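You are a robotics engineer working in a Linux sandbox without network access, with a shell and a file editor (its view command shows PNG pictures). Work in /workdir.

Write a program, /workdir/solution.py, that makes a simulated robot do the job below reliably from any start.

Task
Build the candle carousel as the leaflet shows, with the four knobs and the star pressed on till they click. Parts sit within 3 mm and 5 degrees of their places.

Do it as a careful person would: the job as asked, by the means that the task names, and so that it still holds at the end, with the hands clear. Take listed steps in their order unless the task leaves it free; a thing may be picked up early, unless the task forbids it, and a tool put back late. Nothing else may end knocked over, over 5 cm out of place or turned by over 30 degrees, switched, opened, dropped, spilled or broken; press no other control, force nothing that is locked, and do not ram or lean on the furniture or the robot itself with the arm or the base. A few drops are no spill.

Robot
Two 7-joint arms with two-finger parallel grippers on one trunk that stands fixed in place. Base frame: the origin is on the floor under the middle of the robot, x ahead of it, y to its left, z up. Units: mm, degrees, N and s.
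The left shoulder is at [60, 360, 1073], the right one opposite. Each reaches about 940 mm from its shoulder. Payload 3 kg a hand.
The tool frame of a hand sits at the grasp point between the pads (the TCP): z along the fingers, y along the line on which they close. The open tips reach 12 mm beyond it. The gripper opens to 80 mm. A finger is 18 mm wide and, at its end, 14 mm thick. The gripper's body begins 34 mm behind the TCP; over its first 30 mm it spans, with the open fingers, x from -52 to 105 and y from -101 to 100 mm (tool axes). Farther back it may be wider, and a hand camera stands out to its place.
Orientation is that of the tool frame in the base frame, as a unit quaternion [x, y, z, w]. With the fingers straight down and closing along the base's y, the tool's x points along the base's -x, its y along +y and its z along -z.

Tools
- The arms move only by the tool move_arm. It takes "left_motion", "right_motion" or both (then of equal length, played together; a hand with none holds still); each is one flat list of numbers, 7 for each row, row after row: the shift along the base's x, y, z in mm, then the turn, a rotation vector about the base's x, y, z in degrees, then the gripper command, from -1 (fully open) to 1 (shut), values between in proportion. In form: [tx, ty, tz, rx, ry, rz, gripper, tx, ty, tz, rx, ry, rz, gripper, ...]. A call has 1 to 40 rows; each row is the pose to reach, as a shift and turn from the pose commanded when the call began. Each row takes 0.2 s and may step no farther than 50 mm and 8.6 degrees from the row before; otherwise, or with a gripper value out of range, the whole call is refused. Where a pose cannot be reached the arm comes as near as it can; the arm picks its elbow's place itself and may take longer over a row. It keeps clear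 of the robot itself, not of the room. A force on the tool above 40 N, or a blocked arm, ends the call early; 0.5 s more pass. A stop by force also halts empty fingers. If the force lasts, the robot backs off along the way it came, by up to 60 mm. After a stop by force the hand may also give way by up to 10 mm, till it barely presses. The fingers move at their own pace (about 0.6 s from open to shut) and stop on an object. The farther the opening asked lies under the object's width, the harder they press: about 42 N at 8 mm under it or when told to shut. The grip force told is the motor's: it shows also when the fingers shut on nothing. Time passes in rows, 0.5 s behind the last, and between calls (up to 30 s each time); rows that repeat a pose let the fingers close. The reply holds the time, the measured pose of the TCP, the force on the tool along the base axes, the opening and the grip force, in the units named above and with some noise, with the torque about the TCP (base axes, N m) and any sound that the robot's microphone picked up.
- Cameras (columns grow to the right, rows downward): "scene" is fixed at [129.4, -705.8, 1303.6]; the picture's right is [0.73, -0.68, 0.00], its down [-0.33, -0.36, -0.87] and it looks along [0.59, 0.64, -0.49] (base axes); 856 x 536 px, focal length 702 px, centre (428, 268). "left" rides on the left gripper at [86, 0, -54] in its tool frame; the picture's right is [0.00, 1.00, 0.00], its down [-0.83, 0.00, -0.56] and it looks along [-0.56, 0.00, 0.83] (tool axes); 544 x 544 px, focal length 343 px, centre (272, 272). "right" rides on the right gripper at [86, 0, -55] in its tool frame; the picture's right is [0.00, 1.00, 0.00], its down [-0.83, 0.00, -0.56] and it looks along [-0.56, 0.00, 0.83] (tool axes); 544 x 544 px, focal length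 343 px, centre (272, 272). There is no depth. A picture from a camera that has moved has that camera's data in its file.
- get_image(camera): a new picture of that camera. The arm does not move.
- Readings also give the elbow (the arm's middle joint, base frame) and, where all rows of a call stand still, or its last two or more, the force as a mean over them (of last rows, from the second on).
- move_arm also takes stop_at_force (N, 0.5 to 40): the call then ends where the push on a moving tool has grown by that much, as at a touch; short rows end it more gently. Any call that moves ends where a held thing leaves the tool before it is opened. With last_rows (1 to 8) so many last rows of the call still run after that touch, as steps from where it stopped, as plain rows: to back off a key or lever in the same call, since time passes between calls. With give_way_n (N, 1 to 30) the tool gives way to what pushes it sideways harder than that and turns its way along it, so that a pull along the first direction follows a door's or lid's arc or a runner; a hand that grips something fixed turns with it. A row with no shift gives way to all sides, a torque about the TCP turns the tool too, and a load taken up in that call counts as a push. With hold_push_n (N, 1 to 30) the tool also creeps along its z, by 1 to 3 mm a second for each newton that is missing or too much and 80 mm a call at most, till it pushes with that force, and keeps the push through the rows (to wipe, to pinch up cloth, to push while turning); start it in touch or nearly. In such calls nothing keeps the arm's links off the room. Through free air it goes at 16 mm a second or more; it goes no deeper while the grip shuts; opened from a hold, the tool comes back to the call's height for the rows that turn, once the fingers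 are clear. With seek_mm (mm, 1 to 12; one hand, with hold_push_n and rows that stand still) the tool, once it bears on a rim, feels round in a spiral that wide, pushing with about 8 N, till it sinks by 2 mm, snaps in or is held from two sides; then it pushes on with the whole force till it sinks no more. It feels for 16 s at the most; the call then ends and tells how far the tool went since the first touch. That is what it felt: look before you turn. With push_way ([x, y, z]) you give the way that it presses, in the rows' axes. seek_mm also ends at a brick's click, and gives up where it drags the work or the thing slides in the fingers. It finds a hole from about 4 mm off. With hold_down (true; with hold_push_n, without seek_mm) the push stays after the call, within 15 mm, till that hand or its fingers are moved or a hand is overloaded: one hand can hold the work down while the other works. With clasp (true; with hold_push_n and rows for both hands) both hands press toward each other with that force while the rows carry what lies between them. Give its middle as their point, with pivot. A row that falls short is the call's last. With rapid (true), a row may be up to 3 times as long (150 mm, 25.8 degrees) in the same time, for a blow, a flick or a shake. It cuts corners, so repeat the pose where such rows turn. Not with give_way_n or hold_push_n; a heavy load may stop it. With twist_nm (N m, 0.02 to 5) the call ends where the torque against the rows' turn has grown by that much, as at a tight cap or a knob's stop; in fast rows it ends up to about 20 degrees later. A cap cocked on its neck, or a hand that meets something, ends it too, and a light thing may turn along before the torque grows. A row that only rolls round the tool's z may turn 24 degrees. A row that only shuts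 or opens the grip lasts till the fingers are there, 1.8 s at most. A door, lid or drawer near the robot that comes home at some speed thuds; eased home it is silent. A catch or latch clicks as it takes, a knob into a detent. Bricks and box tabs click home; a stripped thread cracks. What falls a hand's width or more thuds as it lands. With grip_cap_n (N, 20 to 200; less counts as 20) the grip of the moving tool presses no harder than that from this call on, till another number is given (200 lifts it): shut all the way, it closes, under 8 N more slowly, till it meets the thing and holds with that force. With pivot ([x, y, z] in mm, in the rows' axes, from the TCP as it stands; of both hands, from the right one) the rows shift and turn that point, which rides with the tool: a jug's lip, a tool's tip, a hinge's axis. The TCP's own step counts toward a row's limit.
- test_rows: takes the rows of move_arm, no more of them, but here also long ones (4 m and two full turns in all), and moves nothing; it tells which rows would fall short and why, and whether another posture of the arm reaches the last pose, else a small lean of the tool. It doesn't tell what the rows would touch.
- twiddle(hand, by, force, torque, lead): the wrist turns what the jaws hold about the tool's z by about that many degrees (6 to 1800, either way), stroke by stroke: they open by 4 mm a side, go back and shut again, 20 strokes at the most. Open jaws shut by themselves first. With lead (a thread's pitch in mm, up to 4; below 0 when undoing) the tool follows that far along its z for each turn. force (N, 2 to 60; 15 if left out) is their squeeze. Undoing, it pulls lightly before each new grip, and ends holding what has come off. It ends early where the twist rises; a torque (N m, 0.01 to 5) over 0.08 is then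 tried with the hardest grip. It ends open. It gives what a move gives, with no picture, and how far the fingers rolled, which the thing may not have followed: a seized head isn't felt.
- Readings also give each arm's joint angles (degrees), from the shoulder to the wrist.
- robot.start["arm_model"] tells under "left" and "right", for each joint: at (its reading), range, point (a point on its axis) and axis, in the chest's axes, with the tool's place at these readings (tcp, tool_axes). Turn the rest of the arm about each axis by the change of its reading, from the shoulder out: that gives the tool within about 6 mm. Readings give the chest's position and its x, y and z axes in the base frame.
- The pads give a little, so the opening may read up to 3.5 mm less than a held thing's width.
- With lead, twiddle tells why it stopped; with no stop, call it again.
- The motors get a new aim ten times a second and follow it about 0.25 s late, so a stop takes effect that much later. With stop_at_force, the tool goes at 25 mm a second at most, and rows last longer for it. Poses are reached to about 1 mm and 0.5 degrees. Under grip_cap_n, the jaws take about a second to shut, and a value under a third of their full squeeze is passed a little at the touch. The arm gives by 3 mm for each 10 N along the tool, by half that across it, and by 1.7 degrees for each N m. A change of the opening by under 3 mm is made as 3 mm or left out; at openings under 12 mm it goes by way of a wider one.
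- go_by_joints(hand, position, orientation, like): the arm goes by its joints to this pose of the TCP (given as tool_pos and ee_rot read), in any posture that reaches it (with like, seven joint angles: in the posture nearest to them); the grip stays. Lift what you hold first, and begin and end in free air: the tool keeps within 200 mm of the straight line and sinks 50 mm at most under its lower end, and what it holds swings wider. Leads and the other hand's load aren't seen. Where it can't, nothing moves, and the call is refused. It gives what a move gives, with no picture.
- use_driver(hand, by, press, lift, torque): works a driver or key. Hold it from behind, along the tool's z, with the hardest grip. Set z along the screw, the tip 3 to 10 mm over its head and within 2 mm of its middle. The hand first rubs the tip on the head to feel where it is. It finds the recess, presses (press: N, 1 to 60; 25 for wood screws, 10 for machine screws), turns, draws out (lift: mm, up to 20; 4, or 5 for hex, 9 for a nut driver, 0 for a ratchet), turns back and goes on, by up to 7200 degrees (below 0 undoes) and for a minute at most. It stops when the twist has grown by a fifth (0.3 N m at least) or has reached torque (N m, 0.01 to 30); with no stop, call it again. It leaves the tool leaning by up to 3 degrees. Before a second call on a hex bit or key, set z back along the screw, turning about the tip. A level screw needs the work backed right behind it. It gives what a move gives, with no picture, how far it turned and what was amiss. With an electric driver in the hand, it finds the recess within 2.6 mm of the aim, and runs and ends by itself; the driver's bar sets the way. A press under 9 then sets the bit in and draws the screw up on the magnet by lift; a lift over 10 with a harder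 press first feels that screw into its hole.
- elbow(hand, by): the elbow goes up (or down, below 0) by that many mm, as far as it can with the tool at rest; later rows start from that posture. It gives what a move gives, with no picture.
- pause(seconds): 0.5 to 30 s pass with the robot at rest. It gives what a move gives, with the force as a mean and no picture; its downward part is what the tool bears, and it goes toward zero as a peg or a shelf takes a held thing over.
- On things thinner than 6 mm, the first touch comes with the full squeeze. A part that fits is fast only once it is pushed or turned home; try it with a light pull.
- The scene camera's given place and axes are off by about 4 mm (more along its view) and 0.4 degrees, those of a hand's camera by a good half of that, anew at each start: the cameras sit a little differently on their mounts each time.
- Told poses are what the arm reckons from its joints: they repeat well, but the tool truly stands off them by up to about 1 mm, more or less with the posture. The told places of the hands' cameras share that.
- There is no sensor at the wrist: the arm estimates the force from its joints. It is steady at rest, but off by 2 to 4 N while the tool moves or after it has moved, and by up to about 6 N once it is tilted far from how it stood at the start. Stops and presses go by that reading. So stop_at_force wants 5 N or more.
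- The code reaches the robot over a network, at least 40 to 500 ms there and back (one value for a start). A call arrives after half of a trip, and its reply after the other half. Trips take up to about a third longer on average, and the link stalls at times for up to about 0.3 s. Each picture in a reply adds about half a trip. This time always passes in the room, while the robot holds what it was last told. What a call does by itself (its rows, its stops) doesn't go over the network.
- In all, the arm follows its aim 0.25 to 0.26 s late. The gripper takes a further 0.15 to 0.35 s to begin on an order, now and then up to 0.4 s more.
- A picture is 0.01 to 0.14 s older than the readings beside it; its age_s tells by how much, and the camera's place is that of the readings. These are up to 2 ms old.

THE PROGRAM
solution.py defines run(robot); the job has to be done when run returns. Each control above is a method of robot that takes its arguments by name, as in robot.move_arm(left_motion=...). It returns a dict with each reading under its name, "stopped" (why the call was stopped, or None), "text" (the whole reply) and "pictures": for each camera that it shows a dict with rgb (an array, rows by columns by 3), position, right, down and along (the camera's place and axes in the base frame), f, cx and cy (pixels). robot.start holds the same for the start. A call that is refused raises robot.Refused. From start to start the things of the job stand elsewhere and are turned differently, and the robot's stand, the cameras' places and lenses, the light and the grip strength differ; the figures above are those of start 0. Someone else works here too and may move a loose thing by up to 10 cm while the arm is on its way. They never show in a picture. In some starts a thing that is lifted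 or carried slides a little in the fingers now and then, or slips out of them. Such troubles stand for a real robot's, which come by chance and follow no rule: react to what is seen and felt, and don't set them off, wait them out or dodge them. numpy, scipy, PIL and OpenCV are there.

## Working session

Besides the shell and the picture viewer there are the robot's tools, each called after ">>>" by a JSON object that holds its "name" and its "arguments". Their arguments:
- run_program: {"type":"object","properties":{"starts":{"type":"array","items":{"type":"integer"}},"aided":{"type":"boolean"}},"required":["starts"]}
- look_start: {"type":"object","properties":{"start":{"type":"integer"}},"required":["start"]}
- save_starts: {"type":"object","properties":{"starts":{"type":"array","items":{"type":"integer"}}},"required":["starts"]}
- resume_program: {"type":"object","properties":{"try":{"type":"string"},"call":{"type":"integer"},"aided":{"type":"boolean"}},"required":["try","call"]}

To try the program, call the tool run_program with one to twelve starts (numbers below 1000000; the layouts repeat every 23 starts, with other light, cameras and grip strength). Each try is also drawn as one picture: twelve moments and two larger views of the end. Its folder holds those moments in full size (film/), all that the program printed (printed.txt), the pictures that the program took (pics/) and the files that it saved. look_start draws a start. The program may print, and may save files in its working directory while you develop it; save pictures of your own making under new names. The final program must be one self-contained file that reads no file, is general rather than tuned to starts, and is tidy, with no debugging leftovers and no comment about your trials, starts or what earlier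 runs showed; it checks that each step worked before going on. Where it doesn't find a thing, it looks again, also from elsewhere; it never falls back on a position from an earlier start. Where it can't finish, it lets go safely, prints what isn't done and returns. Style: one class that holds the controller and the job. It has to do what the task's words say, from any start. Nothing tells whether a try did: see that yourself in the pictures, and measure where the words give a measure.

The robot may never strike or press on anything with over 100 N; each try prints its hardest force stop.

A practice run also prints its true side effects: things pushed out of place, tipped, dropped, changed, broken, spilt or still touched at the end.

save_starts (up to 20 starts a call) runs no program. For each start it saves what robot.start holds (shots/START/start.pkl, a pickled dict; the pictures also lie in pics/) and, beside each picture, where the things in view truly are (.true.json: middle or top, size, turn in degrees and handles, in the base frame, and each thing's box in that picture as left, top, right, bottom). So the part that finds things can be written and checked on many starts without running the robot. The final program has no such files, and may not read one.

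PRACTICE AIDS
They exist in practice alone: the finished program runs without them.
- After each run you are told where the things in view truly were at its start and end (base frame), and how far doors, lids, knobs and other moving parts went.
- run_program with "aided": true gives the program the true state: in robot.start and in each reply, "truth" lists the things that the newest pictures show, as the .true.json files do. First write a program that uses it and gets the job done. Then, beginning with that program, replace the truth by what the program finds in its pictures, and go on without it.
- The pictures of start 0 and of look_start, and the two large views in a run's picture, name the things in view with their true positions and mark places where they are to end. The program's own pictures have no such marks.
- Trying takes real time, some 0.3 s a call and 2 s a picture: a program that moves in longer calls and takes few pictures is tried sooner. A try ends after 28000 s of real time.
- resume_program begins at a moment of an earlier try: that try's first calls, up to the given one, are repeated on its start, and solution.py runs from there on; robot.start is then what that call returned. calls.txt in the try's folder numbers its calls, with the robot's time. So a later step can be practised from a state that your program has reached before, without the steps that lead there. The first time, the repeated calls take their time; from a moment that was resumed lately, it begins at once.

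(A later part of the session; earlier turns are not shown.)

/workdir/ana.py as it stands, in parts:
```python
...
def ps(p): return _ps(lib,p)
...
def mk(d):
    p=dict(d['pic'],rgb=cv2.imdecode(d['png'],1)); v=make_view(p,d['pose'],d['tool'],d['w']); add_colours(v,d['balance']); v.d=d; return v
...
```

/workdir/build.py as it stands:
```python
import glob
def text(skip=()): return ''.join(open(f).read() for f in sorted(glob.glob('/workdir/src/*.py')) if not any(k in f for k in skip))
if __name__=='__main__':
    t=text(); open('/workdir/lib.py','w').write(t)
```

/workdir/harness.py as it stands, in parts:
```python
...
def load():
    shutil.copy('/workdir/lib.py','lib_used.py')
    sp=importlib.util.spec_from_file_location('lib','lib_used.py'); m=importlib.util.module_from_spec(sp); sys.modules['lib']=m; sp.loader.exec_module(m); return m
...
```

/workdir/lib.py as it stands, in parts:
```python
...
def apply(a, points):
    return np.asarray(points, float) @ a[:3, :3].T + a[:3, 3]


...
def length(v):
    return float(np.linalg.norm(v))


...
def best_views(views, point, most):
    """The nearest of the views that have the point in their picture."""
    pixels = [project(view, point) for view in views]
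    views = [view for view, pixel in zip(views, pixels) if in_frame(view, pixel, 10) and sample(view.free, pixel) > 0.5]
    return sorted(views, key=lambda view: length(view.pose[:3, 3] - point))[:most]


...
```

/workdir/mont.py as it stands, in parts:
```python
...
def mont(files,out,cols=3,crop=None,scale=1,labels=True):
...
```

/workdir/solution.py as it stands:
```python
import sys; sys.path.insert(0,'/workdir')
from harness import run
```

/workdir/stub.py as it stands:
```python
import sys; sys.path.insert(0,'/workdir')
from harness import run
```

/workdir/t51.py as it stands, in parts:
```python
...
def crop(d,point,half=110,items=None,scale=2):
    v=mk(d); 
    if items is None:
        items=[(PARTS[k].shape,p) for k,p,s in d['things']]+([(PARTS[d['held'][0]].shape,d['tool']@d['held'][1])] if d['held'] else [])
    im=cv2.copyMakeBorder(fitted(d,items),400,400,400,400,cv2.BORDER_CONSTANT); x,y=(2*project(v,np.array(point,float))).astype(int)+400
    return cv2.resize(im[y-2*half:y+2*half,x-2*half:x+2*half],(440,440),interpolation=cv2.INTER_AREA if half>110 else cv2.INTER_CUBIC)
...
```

```bash
cd /workdir && sed -n 341,700p src/g_job.py
```

```text
        return seen if sight[2] < -0.5 else shifted(seen, sight * (sight @ (expected - seen)[:3, 3]))

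    def stands_at(self, thing, views):
        """How far above its seat the views show a part, or None if it is not there. Its turn is taken from them."""
        if thing.kind == "tree":
            self.follow_turntable(views)
        this, others = PARTS[thing.kind], self.placed(thing)
        starts = [(height, 0) for height in np.arange(0, min(this.entry, 21), 4)]
        starts += [(0, yaw) for yaw in range(12, this.period if this.yaws > 4 else 0, 12)]
        results = []
        for height, yaw in starts:
            result = fit(this.shape, thing.pose @ standing(height * UP, yaw), views,
                         (2, 2, 2, 1.5, 1.5, 8 if this.period else 0.01), others, (7, 4, 2, 1.0))
            results.append((result.score - (0.03 * result.seen if height else 0), result))
        result = max(results, key=lambda pair: pair[0])[1]
        error = inverse(thing.pose) @ result.pose
        if result.share < SEEN or length(error[:2, 3]) > 6 or angle(error[:3, 2], UP) > 7:
            return None
        thing.pose = thing.pose @ standing((0, 0, 0), heading(error[:3, 0]))
        return error[2, 3]

    # ------------------------------------------------------------ taking and placing

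    def pick(self, thing, move):
        """Takes a part, after a last look from right above it. For a lying part the fingers feel for the floor."""
        hand, shape = self.hands[move.arm], PARTS[thing.kind].shape
        hand.opening, grasp = move.style.opening, move.start @ move.style.grasp
        self.travel(hand, shifted(grasp, 20 * UP))
        centre = apply(inverse(thing.pose), grasp[:3, 3])
        result = fit(shape, thing.pose, [self.look(hand)], (1, 1, 0.1, 0.3, 0.3, 0.3), self.placed(thing), pivot=centre)
        shift = apply(result.pose, centre) - grasp[:3, 3]
        if result.seen > 80 and (result.share < SEEN * 0.7 or length(shift) > 6):
            self.doubt(thing, "has been moved")
        if result.share > SEEN:
            grasp = shifted(grasp, grasp[:3, 1] * (shift @ grasp[:3, 1]))
        self.feel_to(hand, shifted(grasp, -4 * move.style.lying * UP), force=6)
        if self.short_of(hand, grasp) > 3:
            self.doubt(thing, "cannot be got at")
        self.set_opening(hand, 0.0)
        if not -2.6 < self.width(hand) - move.style.width < 2.5:
            self.doubt(thing, "did not come between the fingers")
        self.forget(thing)
        where = inverse(shifted(grasp, self.short_of(hand, grasp) * UP)) @ grasp @ inverse(move.style.grasp)
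        hand.held = Record(kind=thing.kind, pose=where, move=move)
        return hand

    def let_go(self, hand):
        """Opens the fingers and tells where that leaves the part."""
        held, hand.held = hand.held, None
        where = self.tool(hand) @ held.pose
        self.set_opening(hand, held.move.style.opening)
        return where

    def set_down(self, hand, goal):
        kind = hand.held.kind
        self.travel(hand, shifted(goal @ inverse(hand.held.pose), 10 * UP))
        self.measure_held(hand, self.look(hand))
        self.feel_to(hand, shifted(goal @ inverse(hand.held.pose), -1.0 * UP), force=6.0)
        where = self.let_go(hand)
        if angle(where[:3, 2], UP) < 25:
            where = pose(where[:3, 3], swing(where[:3, 2], UP)) @ pose(turn=where[:3, :3])
        self.things.append(Record(kind=kind, pose=where, seat=None))
        self.rise(hand, 40)

    def tool_for(self, hand, seat_pose, like):
        """The tool pose that puts the held part on a seat, turned about as in the pose like."""
        yaws = PARTS[hand.held.kind].yaws
        yaw = heading((inverse(seat_pose) @ like @ hand.held.pose)[:3, 0])
        return seat_pose @ standing((0, 0, 0), yaw if yaws > 4 else round(yaw / 90) * 90) @ inverse(hand.held.pose)

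    def short_of(self, hand, tool):
        return self.tool(hand)[2, 3] - tool[2, 3]

    def push(self, hand, *forces):
        """Pushes straight down with each force in turn, unless the part has snapped in."""
        for force in forces:
            if not self.snapped:
                bearing = max(self.reading[hand.name + "_force"][2], 0)
                self.feel_to(hand, shifted(self.tool(hand), -(force + 10) * UP), slow_from=50, force=max(force - bearing, 5))

    def enter(self, hand, tool):
        """Lowers the held part onto its seat, feels round for the hole if need be, and pushes it home. A knob or star
        that was taken lying would swing in the fingers, so it is only set on, and is tried nearer and farther."""
        this = PARTS[hand.held.kind]
        caught = 16 if hand.held.kind == "brace" else this.entry - 4.5
        gingerly = this.clicks and hand.held.move.style.lying
        for farther in (0, 2.2, -2.2) if gingerly else (0,):
            aim = shifted(tool, farther * unit(np.cross(tool[:3, 1], UP)))
            self.feel_to(hand, shifted(aim, (this.entry + 7) * UP), slow_from=0)
            self.feel_to(hand, shifted(aim, -4 * UP), slow_from=min(this.entry + 12, 45))
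            if self.short_of(hand, aim) > min(caught, 9.5) and not (self.snapped or gingerly):
                self.follow(hand, [self.tool(hand)] * 2, hold_push_n=12, push_way=[0, 0, -1], seek_mm=4)
            if self.short_of(hand, aim) < caught:
                self.push(hand, *(() if gingerly else this.pushes))
                return True
            self.rise(hand, 18)
        return False

    def insert(self, hand, move):
        """Puts the held part on its seat, with a new look at both before each try."""
        kind, this = hand.held.kind, PARTS[hand.held.kind]
        tool = move.goal @ inverse(hand.held.pose)
        self.travel(hand, shifted(tool, (this.entry + 28) * UP))
        for attempt in range(4):
            self.feel_to(hand, shifted(tool, (this.entry + (16 if attempt else 28)) * UP), slow_from=0)
            view = self.look(hand)
            if not self.measure_held(hand, view, bumped=attempt > 0):
                raise RuntimeError(f"the {kind} has turned in the hand")
            tool = self.tool_for(hand, self.measure_seat(kind, move.seat, view), tool)
            if side_room(room_over(self.heights()), spread([tool], hand_points(move.style.opening)))[0] < 0:
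                raise RuntimeError(f"the {kind} has slid too far in the hand")
            if self.enter(hand, tool):
                return
        raise RuntimeError(f"the {kind} does not go on")

    def seat_part(self, hand, move):
        """Brings the held part home and makes sure that it is."""
        thing = Record(kind=hand.held.kind, pose=move.goal, seat=move.seat, home=False)
        self.unchecked.append(thing)
        self.snapped = False
        self.insert(hand, move)
        seat = self.seat_pose(thing.kind, thing.seat)
        thing.pose = seat @ standing((0, 0, 0), heading((inverse(seat) @ self.let_go(hand))[:3, 0]))
        self.rise(hand, 45)
        view, expected, thing.home = self.look(hand), self.base().pose, self.snapped
        self.follow_base(view)
        self.carry_along([thing], self.base().pose @ inverse(expected))
        if not self.check_seat(thing, [view]):
            raise RuntimeError(f"the {thing.kind} is not in its seat")

    def check_seat(self, thing, views=()):
        """Whether a part is in the seat that it was brought to. It is home once it has clicked or, if it has no
        catch, once it is seen to be down. Till then it gets up to two pushes."""
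        this = PARTS[thing.kind]
        self.things.append(thing)
        for pushes in range(3):
            height = self.stands_at(thing, views) if views and not pushes else None
            if height is None or height > 2.5:
                height = self.stands_at(thing, self.look_at(apply(thing.pose, this.shape.middle)))
            if height is None:
                self.forget(thing)
                return False
            thing.home = thing.home if this.clicks else height < 2.5
            if this.lying and not thing.home and pushes < 2:
                thing.home = self.press_on_top(thing, height)
            if thing.home:
                break
        self.unchecked = [other for other in self.unchecked if (other.kind, other.seat) != (thing.kind, thing.seat)]
        return True

    def press_on_top(self, thing, height):
        """Presses a part into its seat with the tips of the shut fingers. Tells whether it clicked."""
        this = PARTS[thing.kind]
        top = apply(thing.pose, (this.shape.skin[:, 2].max() + max(height, 0)) * UP)
        tools = np.array([pose(top) @ hand_turn(azimuth, tilt) @ pose((0, 0, -12))
                          for azimuth, tilt in product(range(0, 360, 15), (0, 10, 20))])
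        cost = effort(self.shoulders, room_over(self.heights(thing)), tools, 0)
        arm, best = np.unravel_index(cost.argmin(), cost.shape)
        hand, self.snapped = self.hands[arm], False
        if cost.min() < np.inf:
            hand.opening = 0.0
            self.travel(hand, shifted(tools[best], 15 * UP))
            self.feel_to(hand, shifted(tools[best], -6 * UP), slow_from=20)
            self.push(hand, *this.pushes)
            self.rise(hand, 25)
        return self.snapped

    # ------------------------------------------------------------ the job

    def spots_for(self, thing, top):
        """Free places to set a part down, outside the lane of the base."""
        base, bare = self.base().pose[:3, 3], self.ground.bare & (top == self.ground.floor)
        bare[cells(base - (0, 125, 0))[0]:cells(base + (0, 125, 0))[0]] = False
        return free_spots(bare, top, PARTS[thing.kind].shape.radius * 0.6, (620, base[1]), 20)

    def plan_for(self, thing, later=None):
        top, goals = self.heights(thing), (later or self).seat_goals(thing.kind)
        return plan(thing.kind, thing.pose, goals, self.spots_for(thing, top), self.shoulders, room_over(top, self.tried),
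                    later and room_over(later.heights(thing)))

    def seat_goals(self, kind):
        """Goals in the free seats. Those behind the others, as seen from the arm, are cheaper."""
        shoulder = self.shoulders[0 if kind == "tree" else 1]
        away = {seat: length(self.seat_pose(kind, seat)[:2, 3] - shoulder[:2]) for seat in self.free_seats(kind)}
        return [(self.seat_pose(kind, seat) @ turn, (max(away.values()) - away[seat]) / 20, seat)
                for seat in away for turn in turns_about(PARTS[kind].yaws)]

    def shove(self, thing):
        """Pushes a part that the fingers cannot get round into the open. Tells whether there was a way to."""
        push = plan_shove(thing.kind, thing.pose, self.ground.table, self.shoulders,
                          room_over(self.heights(thing), self.tried))
        if push.cost == np.inf:
            return False
        hand = self.hands[push.arm]
        hand.opening = 0.0
        self.tried.append(push.tool)
        self.travel(hand, shifted(push.tool, 20 * UP))
        if self.feel_to(hand, push.tool, force=6):
            self.feel_to(hand, shifted(push.tool, push.shift), slow_from=50, force=8)
            thing.pose = shifted(thing.pose, 0.8 * (self.tool(hand) - push.tool)[:3, 3] * (1, 1, 0))
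        self.rise(hand, 30)
        return True

    def move_on(self, thing, later=None):
        """Brings a part into its seat, or a step nearer to it. Tells whether there was a way to."""
        move = self.plan_for(thing, later)
        if move.cost == np.inf:
            return self.shove(thing)
        self.tried.append(move.start @ move.style.grasp)
        hand = self.pick(thing, move)
        self.tried.append(move.goal @ move.style.grasp)
        self.rise(hand, 22, 5.0)
        if move.seat is None:
            self.set_down(hand, move.goal)
        else:
            self.seat_part(hand, move)
            self.tried = []
        return True

    def advance(self, kind):
        """Goes on with the part of a kind that is the easiest to put in place."""
        loose = [thing for thing in self.all_of(kind) if thing.seat is None]
        if not loose:
            raise RuntimeError(f"a {kind} cannot be found")
        if len(loose) > 1:
            loose.sort(key=lambda thing: self.plan_for(thing).cost)
        self.inspect(loose[0])
        if not self.move_on(loose[0]):
            raise RuntimeError(f"there is no way to take the {kind}")

    def hemmed_in(self, thing, later):
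        """Whether a part, turned a little either way, would later be much harder to get at than it is now."""
        turned = [standing(thing.pose[:3, 3], yaw) @ pose(turn=thing.pose[:3, :3]) for yaw in (-10, 0, 10)]
        now = access(thing.kind, [thing.pose], self.shoulders, room_over(self.heights(thing)))[0]
        return access(thing.kind, turned, self.shoulders, room_over(later.heights(thing))).max() >= max(now + 3, 9)

    def bring_out(self):
        """Moves a knob or the star now if the grown carousel would be in the way of it. Tells whether it did."""
        for thing in [thing for thing in self.things if PARTS[thing.kind].clicks and self.early_moves < 6]:
            later = self.foreseen(thing.kind, self.base().pose)
            if self.hemmed_in(thing, later):
                self.inspect(thing)
                if self.hemmed_in(thing, later) and self.move_on(thing, later):
                    self.early_moves += 1
                    return True
        return False

    def working_place(self):
        """A place for the base near the table's front edge and clear of the mats."""
        place = self.base().pose[:3, 3]
        rows, columns = np.nonzero(depth_in(self.ground.table & (self.ground.floor == TABLE)) > 107)
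        options = np.vstack([place_of(rows, columns), place[:2]])
        cost = abs(options[:, 0] - 640) + abs(options[:, 1] - place[1]) * 2
        return np.r_[options[cost.argmin()], place[2]]

    def clear_lane(self, goal):
        """Sets aside the parts that lie on the base or in its way."""
        lane = np.linspace(self.base().pose[:2, 3], goal[:2], 12)
        for thing in [thing for thing in self.things if PARTS[thing.kind].topples]:
            points = apply(thing.pose, PARTS[thing.kind].shape.skin)
            gaps = np.linalg.norm(points[:, None, :2] - lane, axis=2).min(0)
            if gaps[0] < 95 or gaps.min() < min(107, gaps[0] - 1):
                self.inspect(thing)
                self.move_on(thing, self.foreseen(thing.kind, pose(goal, self.base().pose[:3, :3])))

    def draw_base_near(self):
        """Slides the base toward the table's front edge, so that both arms reach all round it."""
        base, goal = self.base(), self.working_place()
        self.clear_lane(goal)
        if length(goal - base.pose[:3, 3]) > 15:
            self.inspect(base)
            goals = [(pose(goal, base.pose[:3, :3]) @ turn, 0, 0) for turn in turns_about(4)]
            move = best_moves("base", [base.pose], goals, self.shoulders, room_over(self.heights(base)))[0]
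            if move.cost < np.inf:
                hand = self.pick(base, move)
                self.rise(hand, 1.5)
                self.feel_to(hand, shifted(self.tool(hand), (goal - base.pose[:3, 3]) * (1, 1, 0)), force=12)
                self.feel_to(hand, shifted(self.tool(hand), -2 * UP))
                where = self.let_go(hand)
                base.pose = level(where)
                self.things.insert(0, base)
                self.rise(hand, 30)
        self.inspect(base)
        self.base_in_reach = True

    def free_hands(self):
        """Puts back what a hand still holds, and opens fingers that are shut."""
        for hand in self.hands:
            if hand.held:
                self.set_down(hand, hand.held.move.start)
            elif hand.opening == 0:
                self.set_opening(hand, min(self.width(hand) + 12, 80))
                self.rise(hand, 30)

    def unfinished(self):
        return [kind for kind in PARTS if self.free_seats(kind)]

    def next_step(self, in_doubt):
        if in_doubt:
            self.free_hands()
            self.take_stock()
        if not self.base_in_reach:
            self.draw_base_near()
        for kind in self.unfinished()[:1]:
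            if kind != "pillar" or self.seated(kind) or not self.bring_out():
                self.advance(kind)

    def attempt(self, step, *arguments):
        """Runs a step and tells whether it got through."""
        try:
            step(*arguments)
        except (RuntimeError, ValueError, self.robot.Refused) as hitch:
            print("Hitch:", hitch)
            return False
        return True

    def build(self):
        """Works through the leaflet. After a hitch it takes stock again; it gives up where many tries bring nothing."""
        tries, went_well = np.zeros(1 + sum(len(this.seats) for this in PARTS.values()), int), False
        while self.unfinished() and tries[len(self.assembly())] < 12:
            tries[len(self.assembly())] += 1
            went_well = self.attempt(self.next_step, not went_well)
        self.attempt(self.free_hands)
        for hand in self.hands:
            self.attempt(self.park, hand)
        undone = self.unfinished() + [f"{thing.kind} (not quite home)" for thing in self.assembly()[1:] if not thing.home]
        print("Not done: " + ", ".join(undone) if undone else "The carousel is built.")


def run(robot):
    Carousel(robot).build()
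```

```bash
cd /workdir && cp -r src src_ctx8 && python build.py && cp lib.py solution.py && ls runs | tail -3
```

```text
022_start36
022_start40
022_start45
```

>>> {"name": "run_program", "arguments": {"starts": [21,16]}}

```text
start 21: the program ran to its end; ended at 1151 s after 460 calls; force stops 0; side effects: none; picture: runs/023_start21/film.png
truly, at the start (base frame, mm): carousel base middle [766.0, 9.0, 758.0], turned -78.0 degrees; steel spindle middle [829.0, 189.0, 833.0], turned -88.0 degrees; white turntable middle [614.0, 389.0, 769.0], turned -53.0 degrees; fir tree middle [626.0, 283.0, 775.0], turned -88.0 degrees; fir tree middle [688.0, 201.0, 775.0], turned 48.0 degrees; fir tree middle [777.0, 171.0, 775.0], turned 55.0 degrees; turned pillar middle [835.0, -160.0, 814.0], turned -90.0 degrees; turned pillar middle [835.0, -215.0, 814.0], turned -90.0 degrees; turned pillar middle [775.0, -160.0, 814.0], turned -90.0 degrees; turned pillar middle [775.0, -215.0, 814.0], turned -90.0 degrees; red cross brace middle [835.0, -374.0, 759.0], turned -16.0 degrees; little red candle middle [680.0, -170.0, 778.0], turned -90.0 degrees; little red candle middle [680.0, -236.0, 778.0], turned -90.0 degrees; little red candle middle [680.0, -302.0, 778.0], turned -90.0 degrees; little red candle middle [680.0, -368.0, 778.0], turned -90.0 degrees; fan wheel middle [822.0, 389.0, 759.0], turned 44.0 degrees
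truly, at the end (base frame, mm): carousel base middle [640.0, 9.0, 758.0], turned -78.0 degrees; steel spindle middle [640.0, 9.0, 843.0], turned -114.0 degrees; white turntable middle [641.0, 8.0, 795.0], turned -153.0 degrees; fir tree middle [623.0, -19.0, 815.0], turned -46.0 degrees; fir tree middle [626.0, 38.0, 815.0], turned 31.0 degrees; fir tree middle [674.0, 7.0, 815.0], turned -37.0 degrees; turned pillar middle [602.0, -50.0, 824.0], turned -63.0 degrees; turned pillar middle [582.0, 47.0, 824.0], turned -91.0 degrees; turned pillar middle [699.0, -30.0, 824.0], turned -91.0 degrees; turned pillar middle [679.0, 67.0, 824.0], turned -108.0 degrees; red cross brace middle [640.0, 9.0, 877.0], turned -33.0 degrees; little red candle middle [561.0, -7.0, 791.0], turned -61.0 degrees; little red candle middle [657.0, -70.0, 791.0], turned -46.0 degrees; little red candle middle [720.0, 25.0, 791.0], turned -48.0 degrees; little red candle middle [624.0, 88.0, 791.0], turned -33.0 degrees; fan wheel middle [640.0, 9.0, 905.0], turned -41.0 degrees
The carousel is built.

start 16: the program ran to its end; ended at 1362 s after 511 calls; force stops 0; side effects: none; picture: runs/023_start16/film.png
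truly, at the start (base frame, mm): carousel base middle [767.0, 30.0, 758.0], turned -90.0 degrees; steel spindle middle [835.0, 207.0, 833.0], turned -90.0 degrees; white turntable middle [647.0, 398.0, 769.0], turned -90.0 degrees; fir tree middle [773.0, 175.0, 775.0], turned 146.0 degrees; fir tree middle [598.0, 182.0, 775.0], turned 136.0 degrees; fir tree middle [656.0, 211.0, 775.0], turned 44.0 degrees; turned pillar middle [847.0, -171.0, 814.0], turned -92.0 degrees; turned pillar middle [845.0, -226.0, 814.0], turned -92.0 degrees; turned pillar middle [787.0, -169.0, 814.0], turned -92.0 degrees; turned pillar middle [785.0, -224.0, 814.0], turned -92.0 degrees; red cross brace middle [795.0, -342.0, 764.0], turned -47.0 degrees; little red candle middle [691.0, -176.0, 778.0], turned -92.0 degrees; little red candle middle [689.0, -242.0, 778.0], turned -92.0 degrees; little red candle middle [687.0, -308.0, 778.0], turned -92.0 degrees; little red candle middle [684.0, -374.0, 778.0], turned -92.0 degrees; fan wheel middle [849.0, 362.0, 759.0], turned -9.0 degrees
truly, at the end (base frame, mm): carousel base middle [641.0, -19.0, 758.0], turned -87.0 degrees; steel spindle middle [640.0, -19.0, 843.0], turned -136.0 degrees; white turntable middle [641.0, -20.0, 795.0], turned -123.0 degrees; fir tree middle [613.0, -2.0, 815.0], turned 160.0 degrees; fir tree middle [639.0, -53.0, 815.0], turned 153.0 degrees; fir tree middle [670.0, -5.0, 815.0], turned -48.0 degrees; turned pillar middle [594.0, -72.0, 824.0], turned -88.0 degrees; turned pillar middle [588.0, 27.0, 824.0], turned -86.0 degrees; turned pillar middle [688.0, 33.0, 824.0], turned -29.0 degrees; turned pillar middle [693.0, -66.0, 824.0], turned -97.0 degrees; red cross brace middle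 [641.0, -20.0, 877.0], turned -42.0 degrees; little red candle middle [560.0, -24.0, 791.0], turned -73.0 degrees; little red candle middle [636.0, 61.0, 791.0], turned -44.0 degrees; little red candle middle [722.0, -15.0, 791.0], turned -59.0 degrees; fan wheel middle [640.0, -19.0, 905.0], turned -86.0 degrees; pillar knob middle [588.0, 27.0, 888.0], turned -178.0 degrees
Hitch: the base is not where it was
The carousel is built.
```

```bash
cd /workdir && ls runs/023_start21 runs/023_start16 && cp stub.py /tmp/stub_copy.py && cmp lib.py solution.py && echo same
```

```text
runs/023_start16:
calls.txt
film
film.png
pics
printed.txt
solution.py

runs/023_start21:
calls.txt
film
film.png
pics
printed.txt
solution.py
same
```

View /workdir/runs/023_start21/film.png

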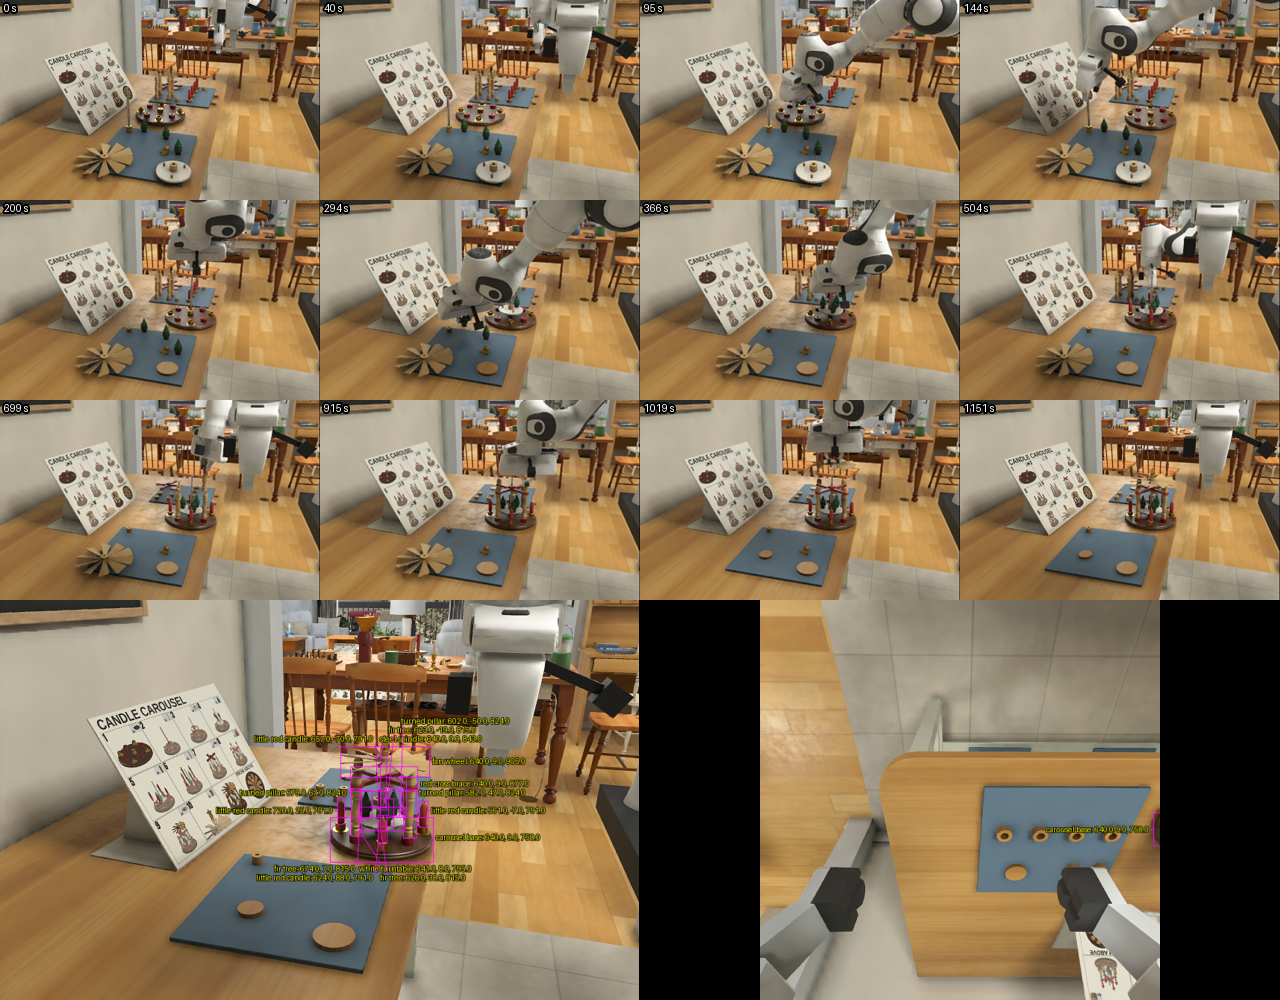

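```bash
cd /workdir && cp stub.py solution_dev.py; for d in runs/014_* runs/015_* runs/021_* runs/022_*; do [ -f $d/log.txt ] && { echo "== $d: $(grep -c '> pick' $d/log.txt) picks; $(tr '\n' '|' < $d/printed.txt | sed 's/Hitch: the //g' | cut -c1-330)"; }; done
```

```text
== runs/014_start0: 22 picks; brace slipped out of the hand|The carousel is built.|
== runs/014_start13: 15 picks; tree is not in its seat|left arm did not reach its pose|brace slipped out of the hand|, in run|    else: c.build()|          ~~~~~~~^^|  File "/workdir/runs/014_start13/lib_used.py", line 1609, in build|    went_well = self.attempt(self.next_step, not went_well)|  File "/workdir/runs/014_start13/lib_used.py", line 1598, in attem
== runs/014_start3: 23 picks; knob has been moved|The carousel is built.|
== runs/014_start6: 21 picks; base is not where it was|star is not where it was|right arm did not reach its pose|104, in run|    else: c.build()|          ~~~~~~~^^|  File "/workdir/runs/014_start6/lib_used.py", line 1609, in build|    went_well = self.attempt(self.next_step, not went_well)|  File "/workdir/runs/014_start6/lib_used.py", line 1598, in attempt
== runs/014_start7: 21 picks; knob is not where it was|The carousel is built.|
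== runs/014_start9: 6 picks; base is not where it was|base is not where it was|base is not where it was|104, in run|    else: c.build()|          ~~~~~~~^^|  File "/workdir/runs/014_start9/lib_used.py", line 1609, in build|    went_well = self.attempt(self.next_step, not went_well)|  File "/workdir/runs/014_start9/lib_used.py", line 1598, in attempt|    ste
== runs/015_start1: 21 picks; The carousel is built.|
== runs/015_start10: 26 picks; star cannot be got at|star cannot be got at|star cannot be got at|star cannot be got at|star cannot be got at|                          ^^^^^^^^^^^^^^^^^^^^^^^^^^^^^^^^^^|KeyError: 'too many hitches'||
== runs/015_start12: 5 picks; Hitch: there is no way to take the tree|Hitch: there is no way to take the tree|Hitch: there is no way to take the tree|Hitch: there is no way to take the tree|Hitch: there is no way to take the tree|                          ^^^^^^^^^^^^^^^^^^^^^^^^^^^^^^^^^^|KeyError: 'too many hitches'||
== runs/015_start15: 23 picks; The carousel is built.|
== runs/015_start19: 15 picks; pillar is not in its seat|Hitch: there is no way to take the pillar|Hitch: there is no way to take the pillar|Hitch: there is no way to take the pillar|Hitch: there is no way to take the pillar|                          ^^^^^^^^^^^^^^^^^^^^^^^^^^^^^^^^^^|KeyError: 'too many hitches'||
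== runs/015_start5: 20 picks; knob has been moved|Hitch: there is no way to take the knob|Hitch: there is no way to take the knob|Hitch: there is no way to take the knob|Hitch: there is no way to take the knob|                          ^^^^^^^^^^^^^^^^^^^^^^^^^^^^^^^^^^|KeyError: 'too many hitches'||
== runs/015_start8: 22 picks; The carousel is built.|
== runs/015_start9: 21 picks; The carousel is built.|
== runs/021_start25: 22 picks; base is not where it was|The carousel is built.|
== runs/021_start27: 22 picks; pillar is not in its seat|Hitch: a pillar cannot be found|knob does not go on|Not done: star|
== runs/021_start34: 21 picks; base is not where it was|spindle is not where it was|Hitch: there is no way to take the star|Hitch: there is no way to take the star|Hitch: there is no way to take the star|Hitch: there is no way to take the star|Hitch: there is no way to take the star|Hitch: there is no way to take the star|                          ^^^^^^^^^^^
== runs/021_start36: 22 picks; star is not in its seat|Hitch: a star cannot be found|Hitch: a star cannot be found|Hitch: a star cannot be found|Hitch: a star cannot be found|Hitch: a tree cannot be found|Hitch: a tree cannot be found|Hitch: a tree cannot be found|                          ^^^^^^^^^^^^^^^^^^^^^^^^^^^^^^^^^^|KeyError: 'too many hitches'||
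== runs/021_start37: 25 picks; knob does not go on|knob does not go on|knob has turned in the hand|The carousel is built.|
== runs/021_start39: 24 picks; candle is not in its seat|star slipped out of the hand|The carousel is built.|
== runs/021_start40: 1 picks; Hitch: there is no way to take the knob|Hitch: there is no way to take the knob|Hitch: there is no way to take the knob|Hitch: there is no way to take the knob|Hitch: there is no way to take the knob|Hitch: there is no way to take the knob|Hitch: there is no way to take the knob|Hitch: there is no way to take the knob|          
== runs/021_start45: 26 picks; brace slipped out of the hand|brace cannot be got at|brace cannot be got at|star is not in its seat|Hitch: a star cannot be found|Hitch: a star cannot be found|Hitch: a star cannot be found|Hitch: a star cannot be found|                          ^^^^^^^^^^^^^^^^^^^^^^^^^^^^^^^^^^|KeyError: 'too many hitches'||
== runs/022_start18: 22 picks; The carousel is built.|
== runs/022_start20: 21 picks; turntable cannot be got at|fan slipped out of the hand|Hitch: a fan cannot be found|Hitch: a fan cannot be found|Hitch: a fan cannot be found|Hitch: a fan cannot be found|Hitch: a fan cannot be found|Hitch: a fan cannot be found|                          ^^^^^^^^^^^^^^^^^^^^^^^^^^^^^^^^^^|KeyError: 'too many hitches'||
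== runs/022_start27: 24 picks; fan slipped out of the hand|fan slipped out of the hand|The carousel is built.|
== runs/022_start34: 28 picks; base is not where it was|star slipped out of the hand|star slipped out of the hand|star has been moved|star is not in its seat|Hitch: a star cannot be found|Not done: star|
== runs/022_start36: 22 picks; base is not where it was|The carousel is built.|
== runs/022_start40: 25 picks; turntable slipped out of the hand|candle slipped out of the hand|The carousel is built.|
== runs/022_start45: 26 picks; tree has been moved|tree has been moved|star has been moved|star slipped out of the hand|Hitch: a star cannot be found|Hitch: a star cannot be found|Hitch: a star cannot be found|Hitch: a star cannot be found|                          ^^^^^^^^^^^^^^^^^^^^^^^^^^^^^^^^^^|KeyError: 'too many hitches'||
```

```bash
cd /workdir && for d in runs/014_* runs/015_* runs/021_* runs/022_*; do [ -f $d/log.txt ] && grep -B2 -m12 '!! .*slipped' $d/log.txt | grep '  #' | awk -v d=$d '{print d, $0}' | cut -c1-200 | sed 's/j\[[^]]*\]//' ; done | head -90
```

```text
runs/014_start0   #308 830s r n6 d(0.0 0.0 22.0) -> [823.5, -381.9, 791.9] F[-0.6, -0.9, -0.3] w0.0  stopped in row 6 (right hand): the held thing left the tool; the comm
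runs/014_start13   #403 1024s r n21 d(-216.9 291.8 181.8) -> [736.6, -192.2, 879.7] F[0.3, 0.5, 0.4] w0.0  stopped in row 9 (right hand): the held thing left the tool; the
runs/021_start39   #530 1385s l n18 d(-114.2 -119.8 117.4) -> [797.9, 203.4, 838.6] F[-0.6, -1.2, -4.5] w0.0  stopped in row 10 (left hand): the held thing left the tool
runs/021_start45   #343 915s r n21 d(-161.9 347.4 179.9) -> [737.7, -181.3, 837.6] F[-1.3, 0.4, -1.1] w0.0  stopped in row 6 (right hand): the held thing left the tool; 
runs/022_start20   #472 1205s l n21 d(-178.3 -345.9 186.1) -> [642.3, 103.8, 986.0] F[-0.4, -0.2, 0.7] w0.0  stopped in row 20 (left hand): the held thing left the tool; t
runs/022_start27   #432 1185s l n21 d(-139.9 -340.1 178.2) -> [825.1, 399.3, 812.2] F[0.6, 0.3, -1.5] w0.0  stopped in row 1 (left hand): the held thing left the tool; the c
runs/022_start27   #473 1281s l n6 d(0.0 0.0 22.0) -> [825.4, 399.4, 807.9] F[-0.3, 0.1, -1.1] w0.0  stopped in row 6 (left hand): the held thing left the tool; the command
runs/022_start34   #575 1517s l n16 d(-142.6 46.7 73.0) -> [709.6, 179.6, 848.4] F[-1.9, -1.0, 0.2] w0.0   
runs/022_start34   #628 1635s l n20 d(-49.3 -242.2 200.0) -> [680.9, 182.8, 827.9] F[-2.4, -0.2, 0.1] w0.0  stopped in row 5 (left hand): the held thing left the tool; t
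runs/022_start40   #99 293s l n22 d(15.9 -390.5 177.3) -> [593.1, 390.8, 833.3] F[-2.5, -1.6, 1.4] w0.0  stopped in row 3 (left hand): the held thing left the tool; the
runs/022_start40   #244 675s r n6 d(0.0 0.0 22.0) -> [686.8, -171.4, 820.1] F[0.4, -0.6, 1.2] w0.0  stopped in row 6 (right hand): the held thing left the tool; the com
runs/022_start45   #563 1498s l n21 d(-87.4 -195.9 201.8) -> [644.0, 119.6, 985.3] F[-0.1, -0.4, -0.5] w28.7   
runs/022_start45   #564 1499s l n4 d(-5.7 -11.9 0.2) -> [638.1, 108.7, 985.8] F[0.0, -0.8, -1.3] w0.0  stopped in row 3 (left hand): the held thing left the tool; the c
```

```bash
cd /workdir && cat t48.py t51.py sv.py ed.py; cat ana.py | head -60
```

```text
from t21 import *
import gzip
def state(run,n):
    c=Carousel.__new__(Carousel); vars(c).update(pickle.load(gzip.open(f'runs/{run}/states/{n}.pkl'))); c.tried=[]
    c.holders=[(PARTS[k].holder,p) for k,p in c.holders]; return c
def ms(m): return 'NOWAY' if m.cost==np.inf else '[%.1f %s %s>%s seat %s goal %s]'%(m.cost,'LR'[m.arm],tl(m.start@m.style.grasp),tl(m.goal@m.style.grasp),m.seat,ps(m.goal))
if __name__=='__main__':
  for run,n,k in(('015_start10',443,'star'),('015_start12',153,'tree'),('015_start5',457,'knob')):
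    c=state(run,n); x=[t for t in c.all_of(k) if t.seat is None][0]; t=time.time(); m=c.plan_for(x); print(run,ps(x.pose),ms(m),'%.0fs'%(time.time()-t))
    t=time.time(); s=plan_shove(k,x.pose,c.ground.table,c.shoulders,room_over(c.heights(x)))
    if s.cost<np.inf:
        x.pose=shifted(x.pose,0.8*s.shift); print('  shove',round(s.cost,1),s.arm,ps(s.tool),s.shift.round(),'%.0fs'%(time.time()-t),ms(c.plan_for(x)))
from ana import *
def fitted(d,items):
    v=mk(d); im=cv2.resize(v.rgb,None,fx=2,fy=2,interpolation=cv2.INTER_CUBIC)
    for i,(sh,w) in enumerate(items):
        e=visible_edges(sh,w,v,items[:i]+items[i+1:],most=200)
        for q in project(v,apply(w,sh.point[e.index])): im[int(round(2*q[1]+.5)),int(round(2*q[0]+.5))]=(0,255,255)
    return im
def crop(d,point,half=110,items=None,scale=2):
    v=mk(d); 
    if items is None:
        items=[(PARTS[k].shape,p) for k,p,s in d['things']]+([(PARTS[d['held'][0]].shape,d['tool']@d['held'][1])] if d['held'] else [])
    im=cv2.copyMakeBorder(fitted(d,items),400,400,400,400,cv2.BORDER_CONSTANT); x,y=(2*project(v,np.array(point,float))).astype(int)+400
    return cv2.resize(im[y-2*half:y+2*half,x-2*half:x+2*half],(440,440),interpolation=cv2.INTER_AREA if half>110 else cv2.INTER_CUBIC)
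if __name__=='__main__':
    a=sys.argv[1:]; ims=[]
    for run,i,x,y,z,h in zip(*[iter(a)]*6): ims.append(crop(load('021_start'+run if len(run)<4 else run).raw[int(i)],(float(x),float(y),float(z)),int(h)))
    mont(ims,'v/m.png',3 if len(ims)!=4 else 2,scale=1)
"""sv.py RUN i j k ... : montage of views with the model overlaid"""
from ana import *
D=load(sys.argv[1]); raw='-r' in sys.argv
ims=[(mk(D.raw[int(i)]).rgb if raw else overlay(D.raw[int(i)])) for i in sys.argv[2:] if i!='-r']
mont(ims,'v/m.png',3 if len(ims)!=4 else 2,scale=0.8 if len(ims)>2 else 1)
def sub(f,a,b):
    f='/workdir/src/'+f; t=open(f).read(); assert t.count(a)==1,(f,t.count(a),a); open(f,'w').write(t.replace(a,b))
def block(f,first,nxt,new):
    """replace from text `first` up to (not including) text `nxt` (None: end of file)"""
    f='/workdir/src/'+f; t=open(f).read(); assert t.count(first)==1,(t.count(first),first); i=t.index(first); j=t.index(nxt,i+1) if nxt else len(t); open(f,'w').write(t[:i]+new+t[j:])
import os
os.environ['OMP_NUM_THREADS']='1'; os.environ['OPENBLAS_NUM_THREADS']='1'
from dv import *
import lib, time, sys, glob
from harness import ps as _ps
def ps(p): return _ps(lib,p)
NAMES={'carousel base':'base','steel spindle':'spindle','white turntable':'turntable','fir tree':'tree','turned pillar':'pillar','red cross brace':'brace','little red candle':'candle','fan wheel':'fan','pillar knob':'knob'}
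def records(run):
    f=open(f'/workdir/runs/{run}/views.pkl','rb'); out=[]
    while True:
        try: out.append(pickle.load(f))
        except Exception: return out
def mk(d):
    p=dict(d['pic'],rgb=cv2.imdecode(d['png'],1)); v=make_view(p,d['pose'],d['tool'],d['w']); add_colours(v,d['balance']); v.d=d; return v
def load(run):
    R=records(run); return Record(raw=[r[1] for r in R if r[0]=='view'],stocks=[r[1:] for r in R if r[0]=='stock'])
def offline(things,ground):
    c=Carousel.__new__(Carousel); c.shoulders=[np.array([60,360,1073.]),np.array([60,-360,1073.])]
    c.things=[Record(kind=k,pose=p.copy(),seat=s) for k,p,s in things]; c.ground=ground; c.doubted=[]; c.tried=[]
    c.holders=[(PARTS[t.kind].holder,pose(t.pose[:3,3])) for t in c.things if PARTS[t.kind].holder and t.seat is None]
    return c
def showmap(top,extra=None):
    im=cv2.applyColorMap((np.clip((top-735)/200,0,1)**.5*255).astype(np.uint8),cv2.COLORMAP_TURBO)
    if extra is not None: im[~extra]//=2
    return im[120:1000,50:480].transpose(1,0,2)[::-1,::-1,::-1].copy()
def overlay(d,size=544):
    v=mk(d); items=[(PARTS[k].shape,p) for k,p,s in d['things']]
    if d['held']: items.append((PARTS[d['held'][0]].shape,d['tool']@d['held'][1]))
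    im=v.rgb.copy()
    for i,(sh,w) in enumerate(items):
        e=visible_edges(sh,w,v,items[:i]+items[i+1:],most=300)
        for q in project(v,apply(w,sh.point[e.index])): im[int(round(q[1])),int(round(q[0]))]=(0,255,255)
    return im
```

```bash
cd /workdir && ls -la runs/022_start20/film runs/022_start45/film | head -40; grep -n "STATE" runs/022_start20/log.txt | tail -4; grep -n "STATE" runs/022_start45/log.txt | tail -7; grep -n "STATE" runs/022_start34/log.txt | tail -12; grep -n "STATE" runs/021_start36/log.txt | tail -9;  grep -n "STATE" runs/021_start45/log.txt | tail -7; df -h /workdir | tail -1
```

```text
runs/022_start20/film:
total 3808
drwxr-xr-x 2 agent agent   4096 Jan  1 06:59 .
drwxr-xr-x 6 agent agent   4096 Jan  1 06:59 ..
-rw-r--r-- 1 agent agent 350489 Jan  1  1970 00_0s.png
-rw-r--r-- 1 agent agent 322050 Jan  1  1970 01_84s.png
-rw-r--r-- 1 agent agent 316531 Jan  1  1970 02_129s.png
-rw-r--r-- 1 agent agent 327147 Jan  1  1970 03_215s.png
-rw-r--r-- 1 agent agent 314430 Jan  1  1970 04_334s.png
-rw-r--r-- 1 agent agent 319695 Jan  1  1970 05_460s.png
-rw-r--r-- 1 agent agent 316739 Jan  1  1970 06_712s.png
-rw-r--r-- 1 agent agent 318542 Jan  1  1970 07_933s.png
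-rw-r--r-- 1 agent agent 319004 Jan  1  1970 08_1156s.png
-rw-r--r-- 1 agent agent 313748 Jan  1  1970 09_1434s.png
-rw-r--r-- 1 agent agent 314335 Jan  1  1970 10_1675s.png
-rw-r--r-- 1 agent agent 338443 Jan  1  1970 11_2008s.png

runs/022_start45/film:
total 3436
drwxr-xr-x 2 agent agent   4096 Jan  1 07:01 .
drwxr-xr-x 6 agent agent   4096 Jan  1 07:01 ..
-rw-r--r-- 1 agent agent 316200 Jan  1  1970 00_0s.png
-rw-r--r-- 1 agent agent 285473 Jan  1  1970 01_43s.png
-rw-r--r-- 1 agent agent 300244 Jan  1  1970 02_129s.png
-rw-r--r-- 1 agent agent 296275 Jan  1  1970 03_194s.png
-rw-r--r-- 1 agent agent 290368 Jan  1  1970 04_352s.png
-rw-r--r-- 1 agent agent 296469 Jan  1  1970 05_488s.png
-rw-r--r-- 1 agent agent 261960 Jan  1  1970 06_746s.png
-rw-r--r-- 1 agent agent 270433 Jan  1  1970 07_1038s.png
-rw-r--r-- 1 agent agent 276495 Jan  1  1970 08_1292s.png
-rw-r--r-- 1 agent agent 289536 Jan  1  1970 09_1509s.png
-rw-r--r-- 1 agent agent 288590 Jan  1  1970 10_1863s.png
-rw-r--r-- 1 agent agent 314773 Jan  1  1970 11_2072s.png
1388:STATE call 659
1457:STATE call 721
1527:STATE call 784
1596:STATE call 846
1263:STATE call 506
1292:STATE call 520
1345:STATE call 551
1443:STATE call 631
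1511:STATE call 692
1580:STATE call 754
1649:STATE call 816
1254:STATE call 501
1271:STATE call 509
1293:STATE call 521
1316:STATE call 534
1335:STATE call 544
1354:STATE call 554
1373:STATE call 564
1435:STATE call 603
1465:STATE call 618
1535:STATE call 660
1600:STATE call 700
1738:STATE call 793
1111:STATE call 420
1140:STATE call 434
1277:STATE call 525
1355:STATE call 590
1424:STATE call 652
1492:STATE call 713
1595:STATE call 793
1710:STATE call 880
1800:STATE call 954
1360:STATE call 574
1377:STATE call 583
1406:STATE call 597
1531:STATE call 683
1622:STATE call 754
1715:STATE call 827
1807:STATE call 899
/dev/vda        252G  8.5G   73G  11% /
```

```bash
cd /workdir && cat > t70.py <<'E'
"""crops of the last stock's views about the carousel's top"""
from t51 import *
def lastviews(run,n=12):
    D=load(run); raw=[d for d in D.raw if d['stack'] and d['stack'][-1]=='take_stock'][-24:]
    return D,raw
if __name__=='__main__':
    ims=[]
    for run in sys.argv[1:]:
        D,raw=lastviews(run); b=[p for k,p,s in D.stocks[-1][0] if k=='base'][0][:3,3]+(0,0,160)
        vs=best_views([mk(d) for d in raw],b,3)
        for v in vs: ims.append(crop(v.d,b,130,items=[]))
        print(run,b.round(),[v.d['i'] for v in vs])
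    mont(ims,'v/m.png',3,scale=0.8)
E
python t70.py 022_start20 022_start45 022_start34
```

```text
022_start20 [641. 103. 900.] [278, 291, 298]
022_start45 [639. 119. 901.] [274, 261, 281]
022_start34 [641. -24. 901.] [226, 236, 225]
```

View /workdir/v/m.png

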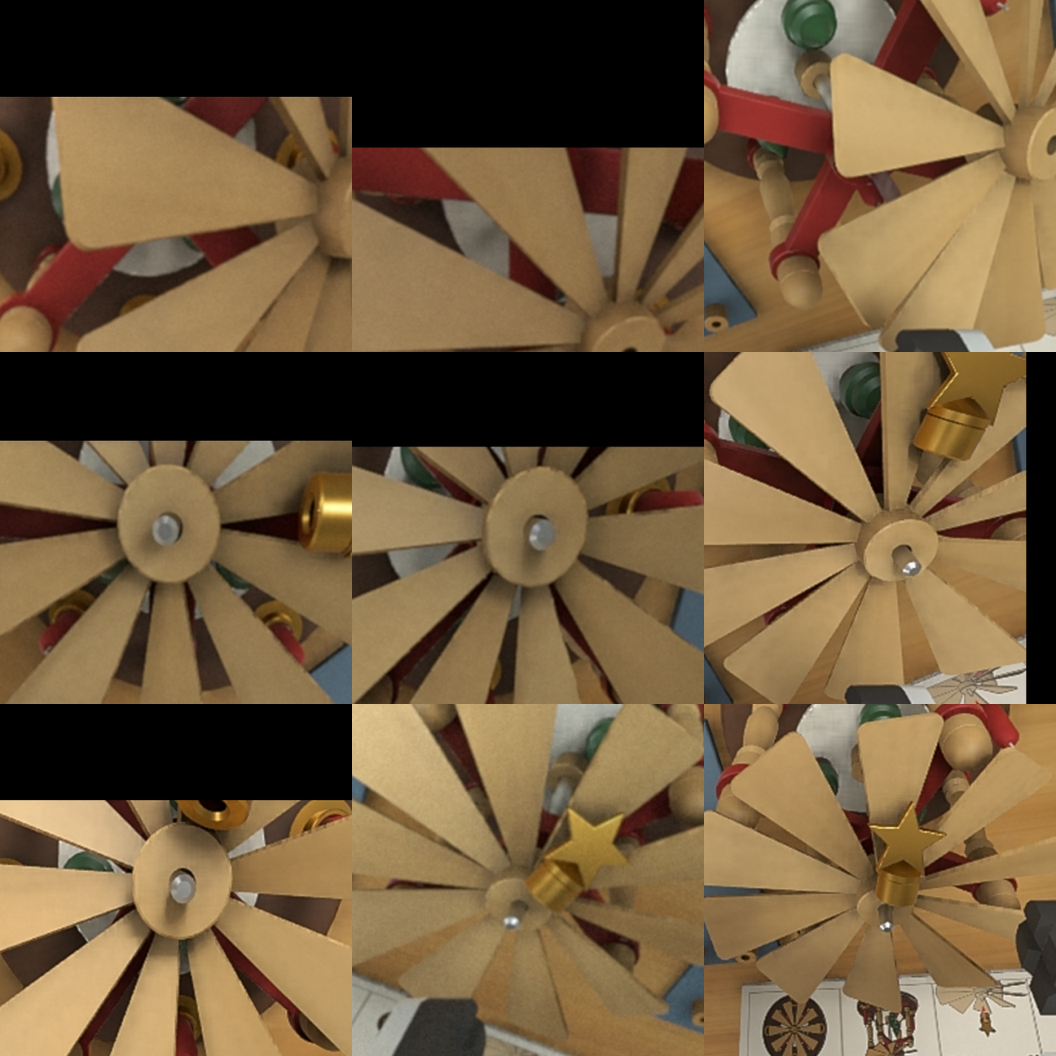

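```bash
cd /workdir && cat > t71.py <<'E'
from t51 import *
ims=[]
for run,i in (('022_start45',171),('022_start34',176),('022_start18',None),('022_start36',None)):
    D=load(run)
    if i is None: i=[d['i'] for d in D.raw if d['stack'][-1]=='pick'][-1]
    d=D.raw[i]; p=[p for k,p,s in d['things'] if k=='star'][0]; m=apply(p,(0,0,20))
    print(run,i,ps(p),'roll %.1f'%np.degrees(np.arcsin(p[2,0])),ps(d['tool']),'dist %.0f'%length(d['pose'][:3,3]-m))
    ims+=[crop(d,m,60,items=[]),crop(d,m,60,items=[(PARTS['star'].shape,p)])]
mont(ims,'v/m.png',4,scale=0.75)
E
python t71.py
```

```text
022_start45 171 (745.1 290.2 757.8 | t99.9 az119 yaw-149.9) roll -8.2 (730.3 316.3 784.7 | t145.7 az-61 yaw118.6) dist 116
022_start34 176 (690.3 195.4 757.7 | t99.1 az92 yaw-179.3) roll 7.6 (689.5 224.5 786.2 | t146.2 az-88 yaw92.1) dist 117
022_start18 124 (597.0 377.4 758.1 | t101.0 az-40 yaw48.3) roll 8.3 (619.8 359.1 785.0 | t135.1 az140 yaw139.7) dist 131
022_start36 138 (750.3 324.5 757.7 | t99.1 az-126 yaw-34.5) roll -6.7 (732.9 300.9 785.7 | t145.9 az54 yaw-126.2) dist 115
```

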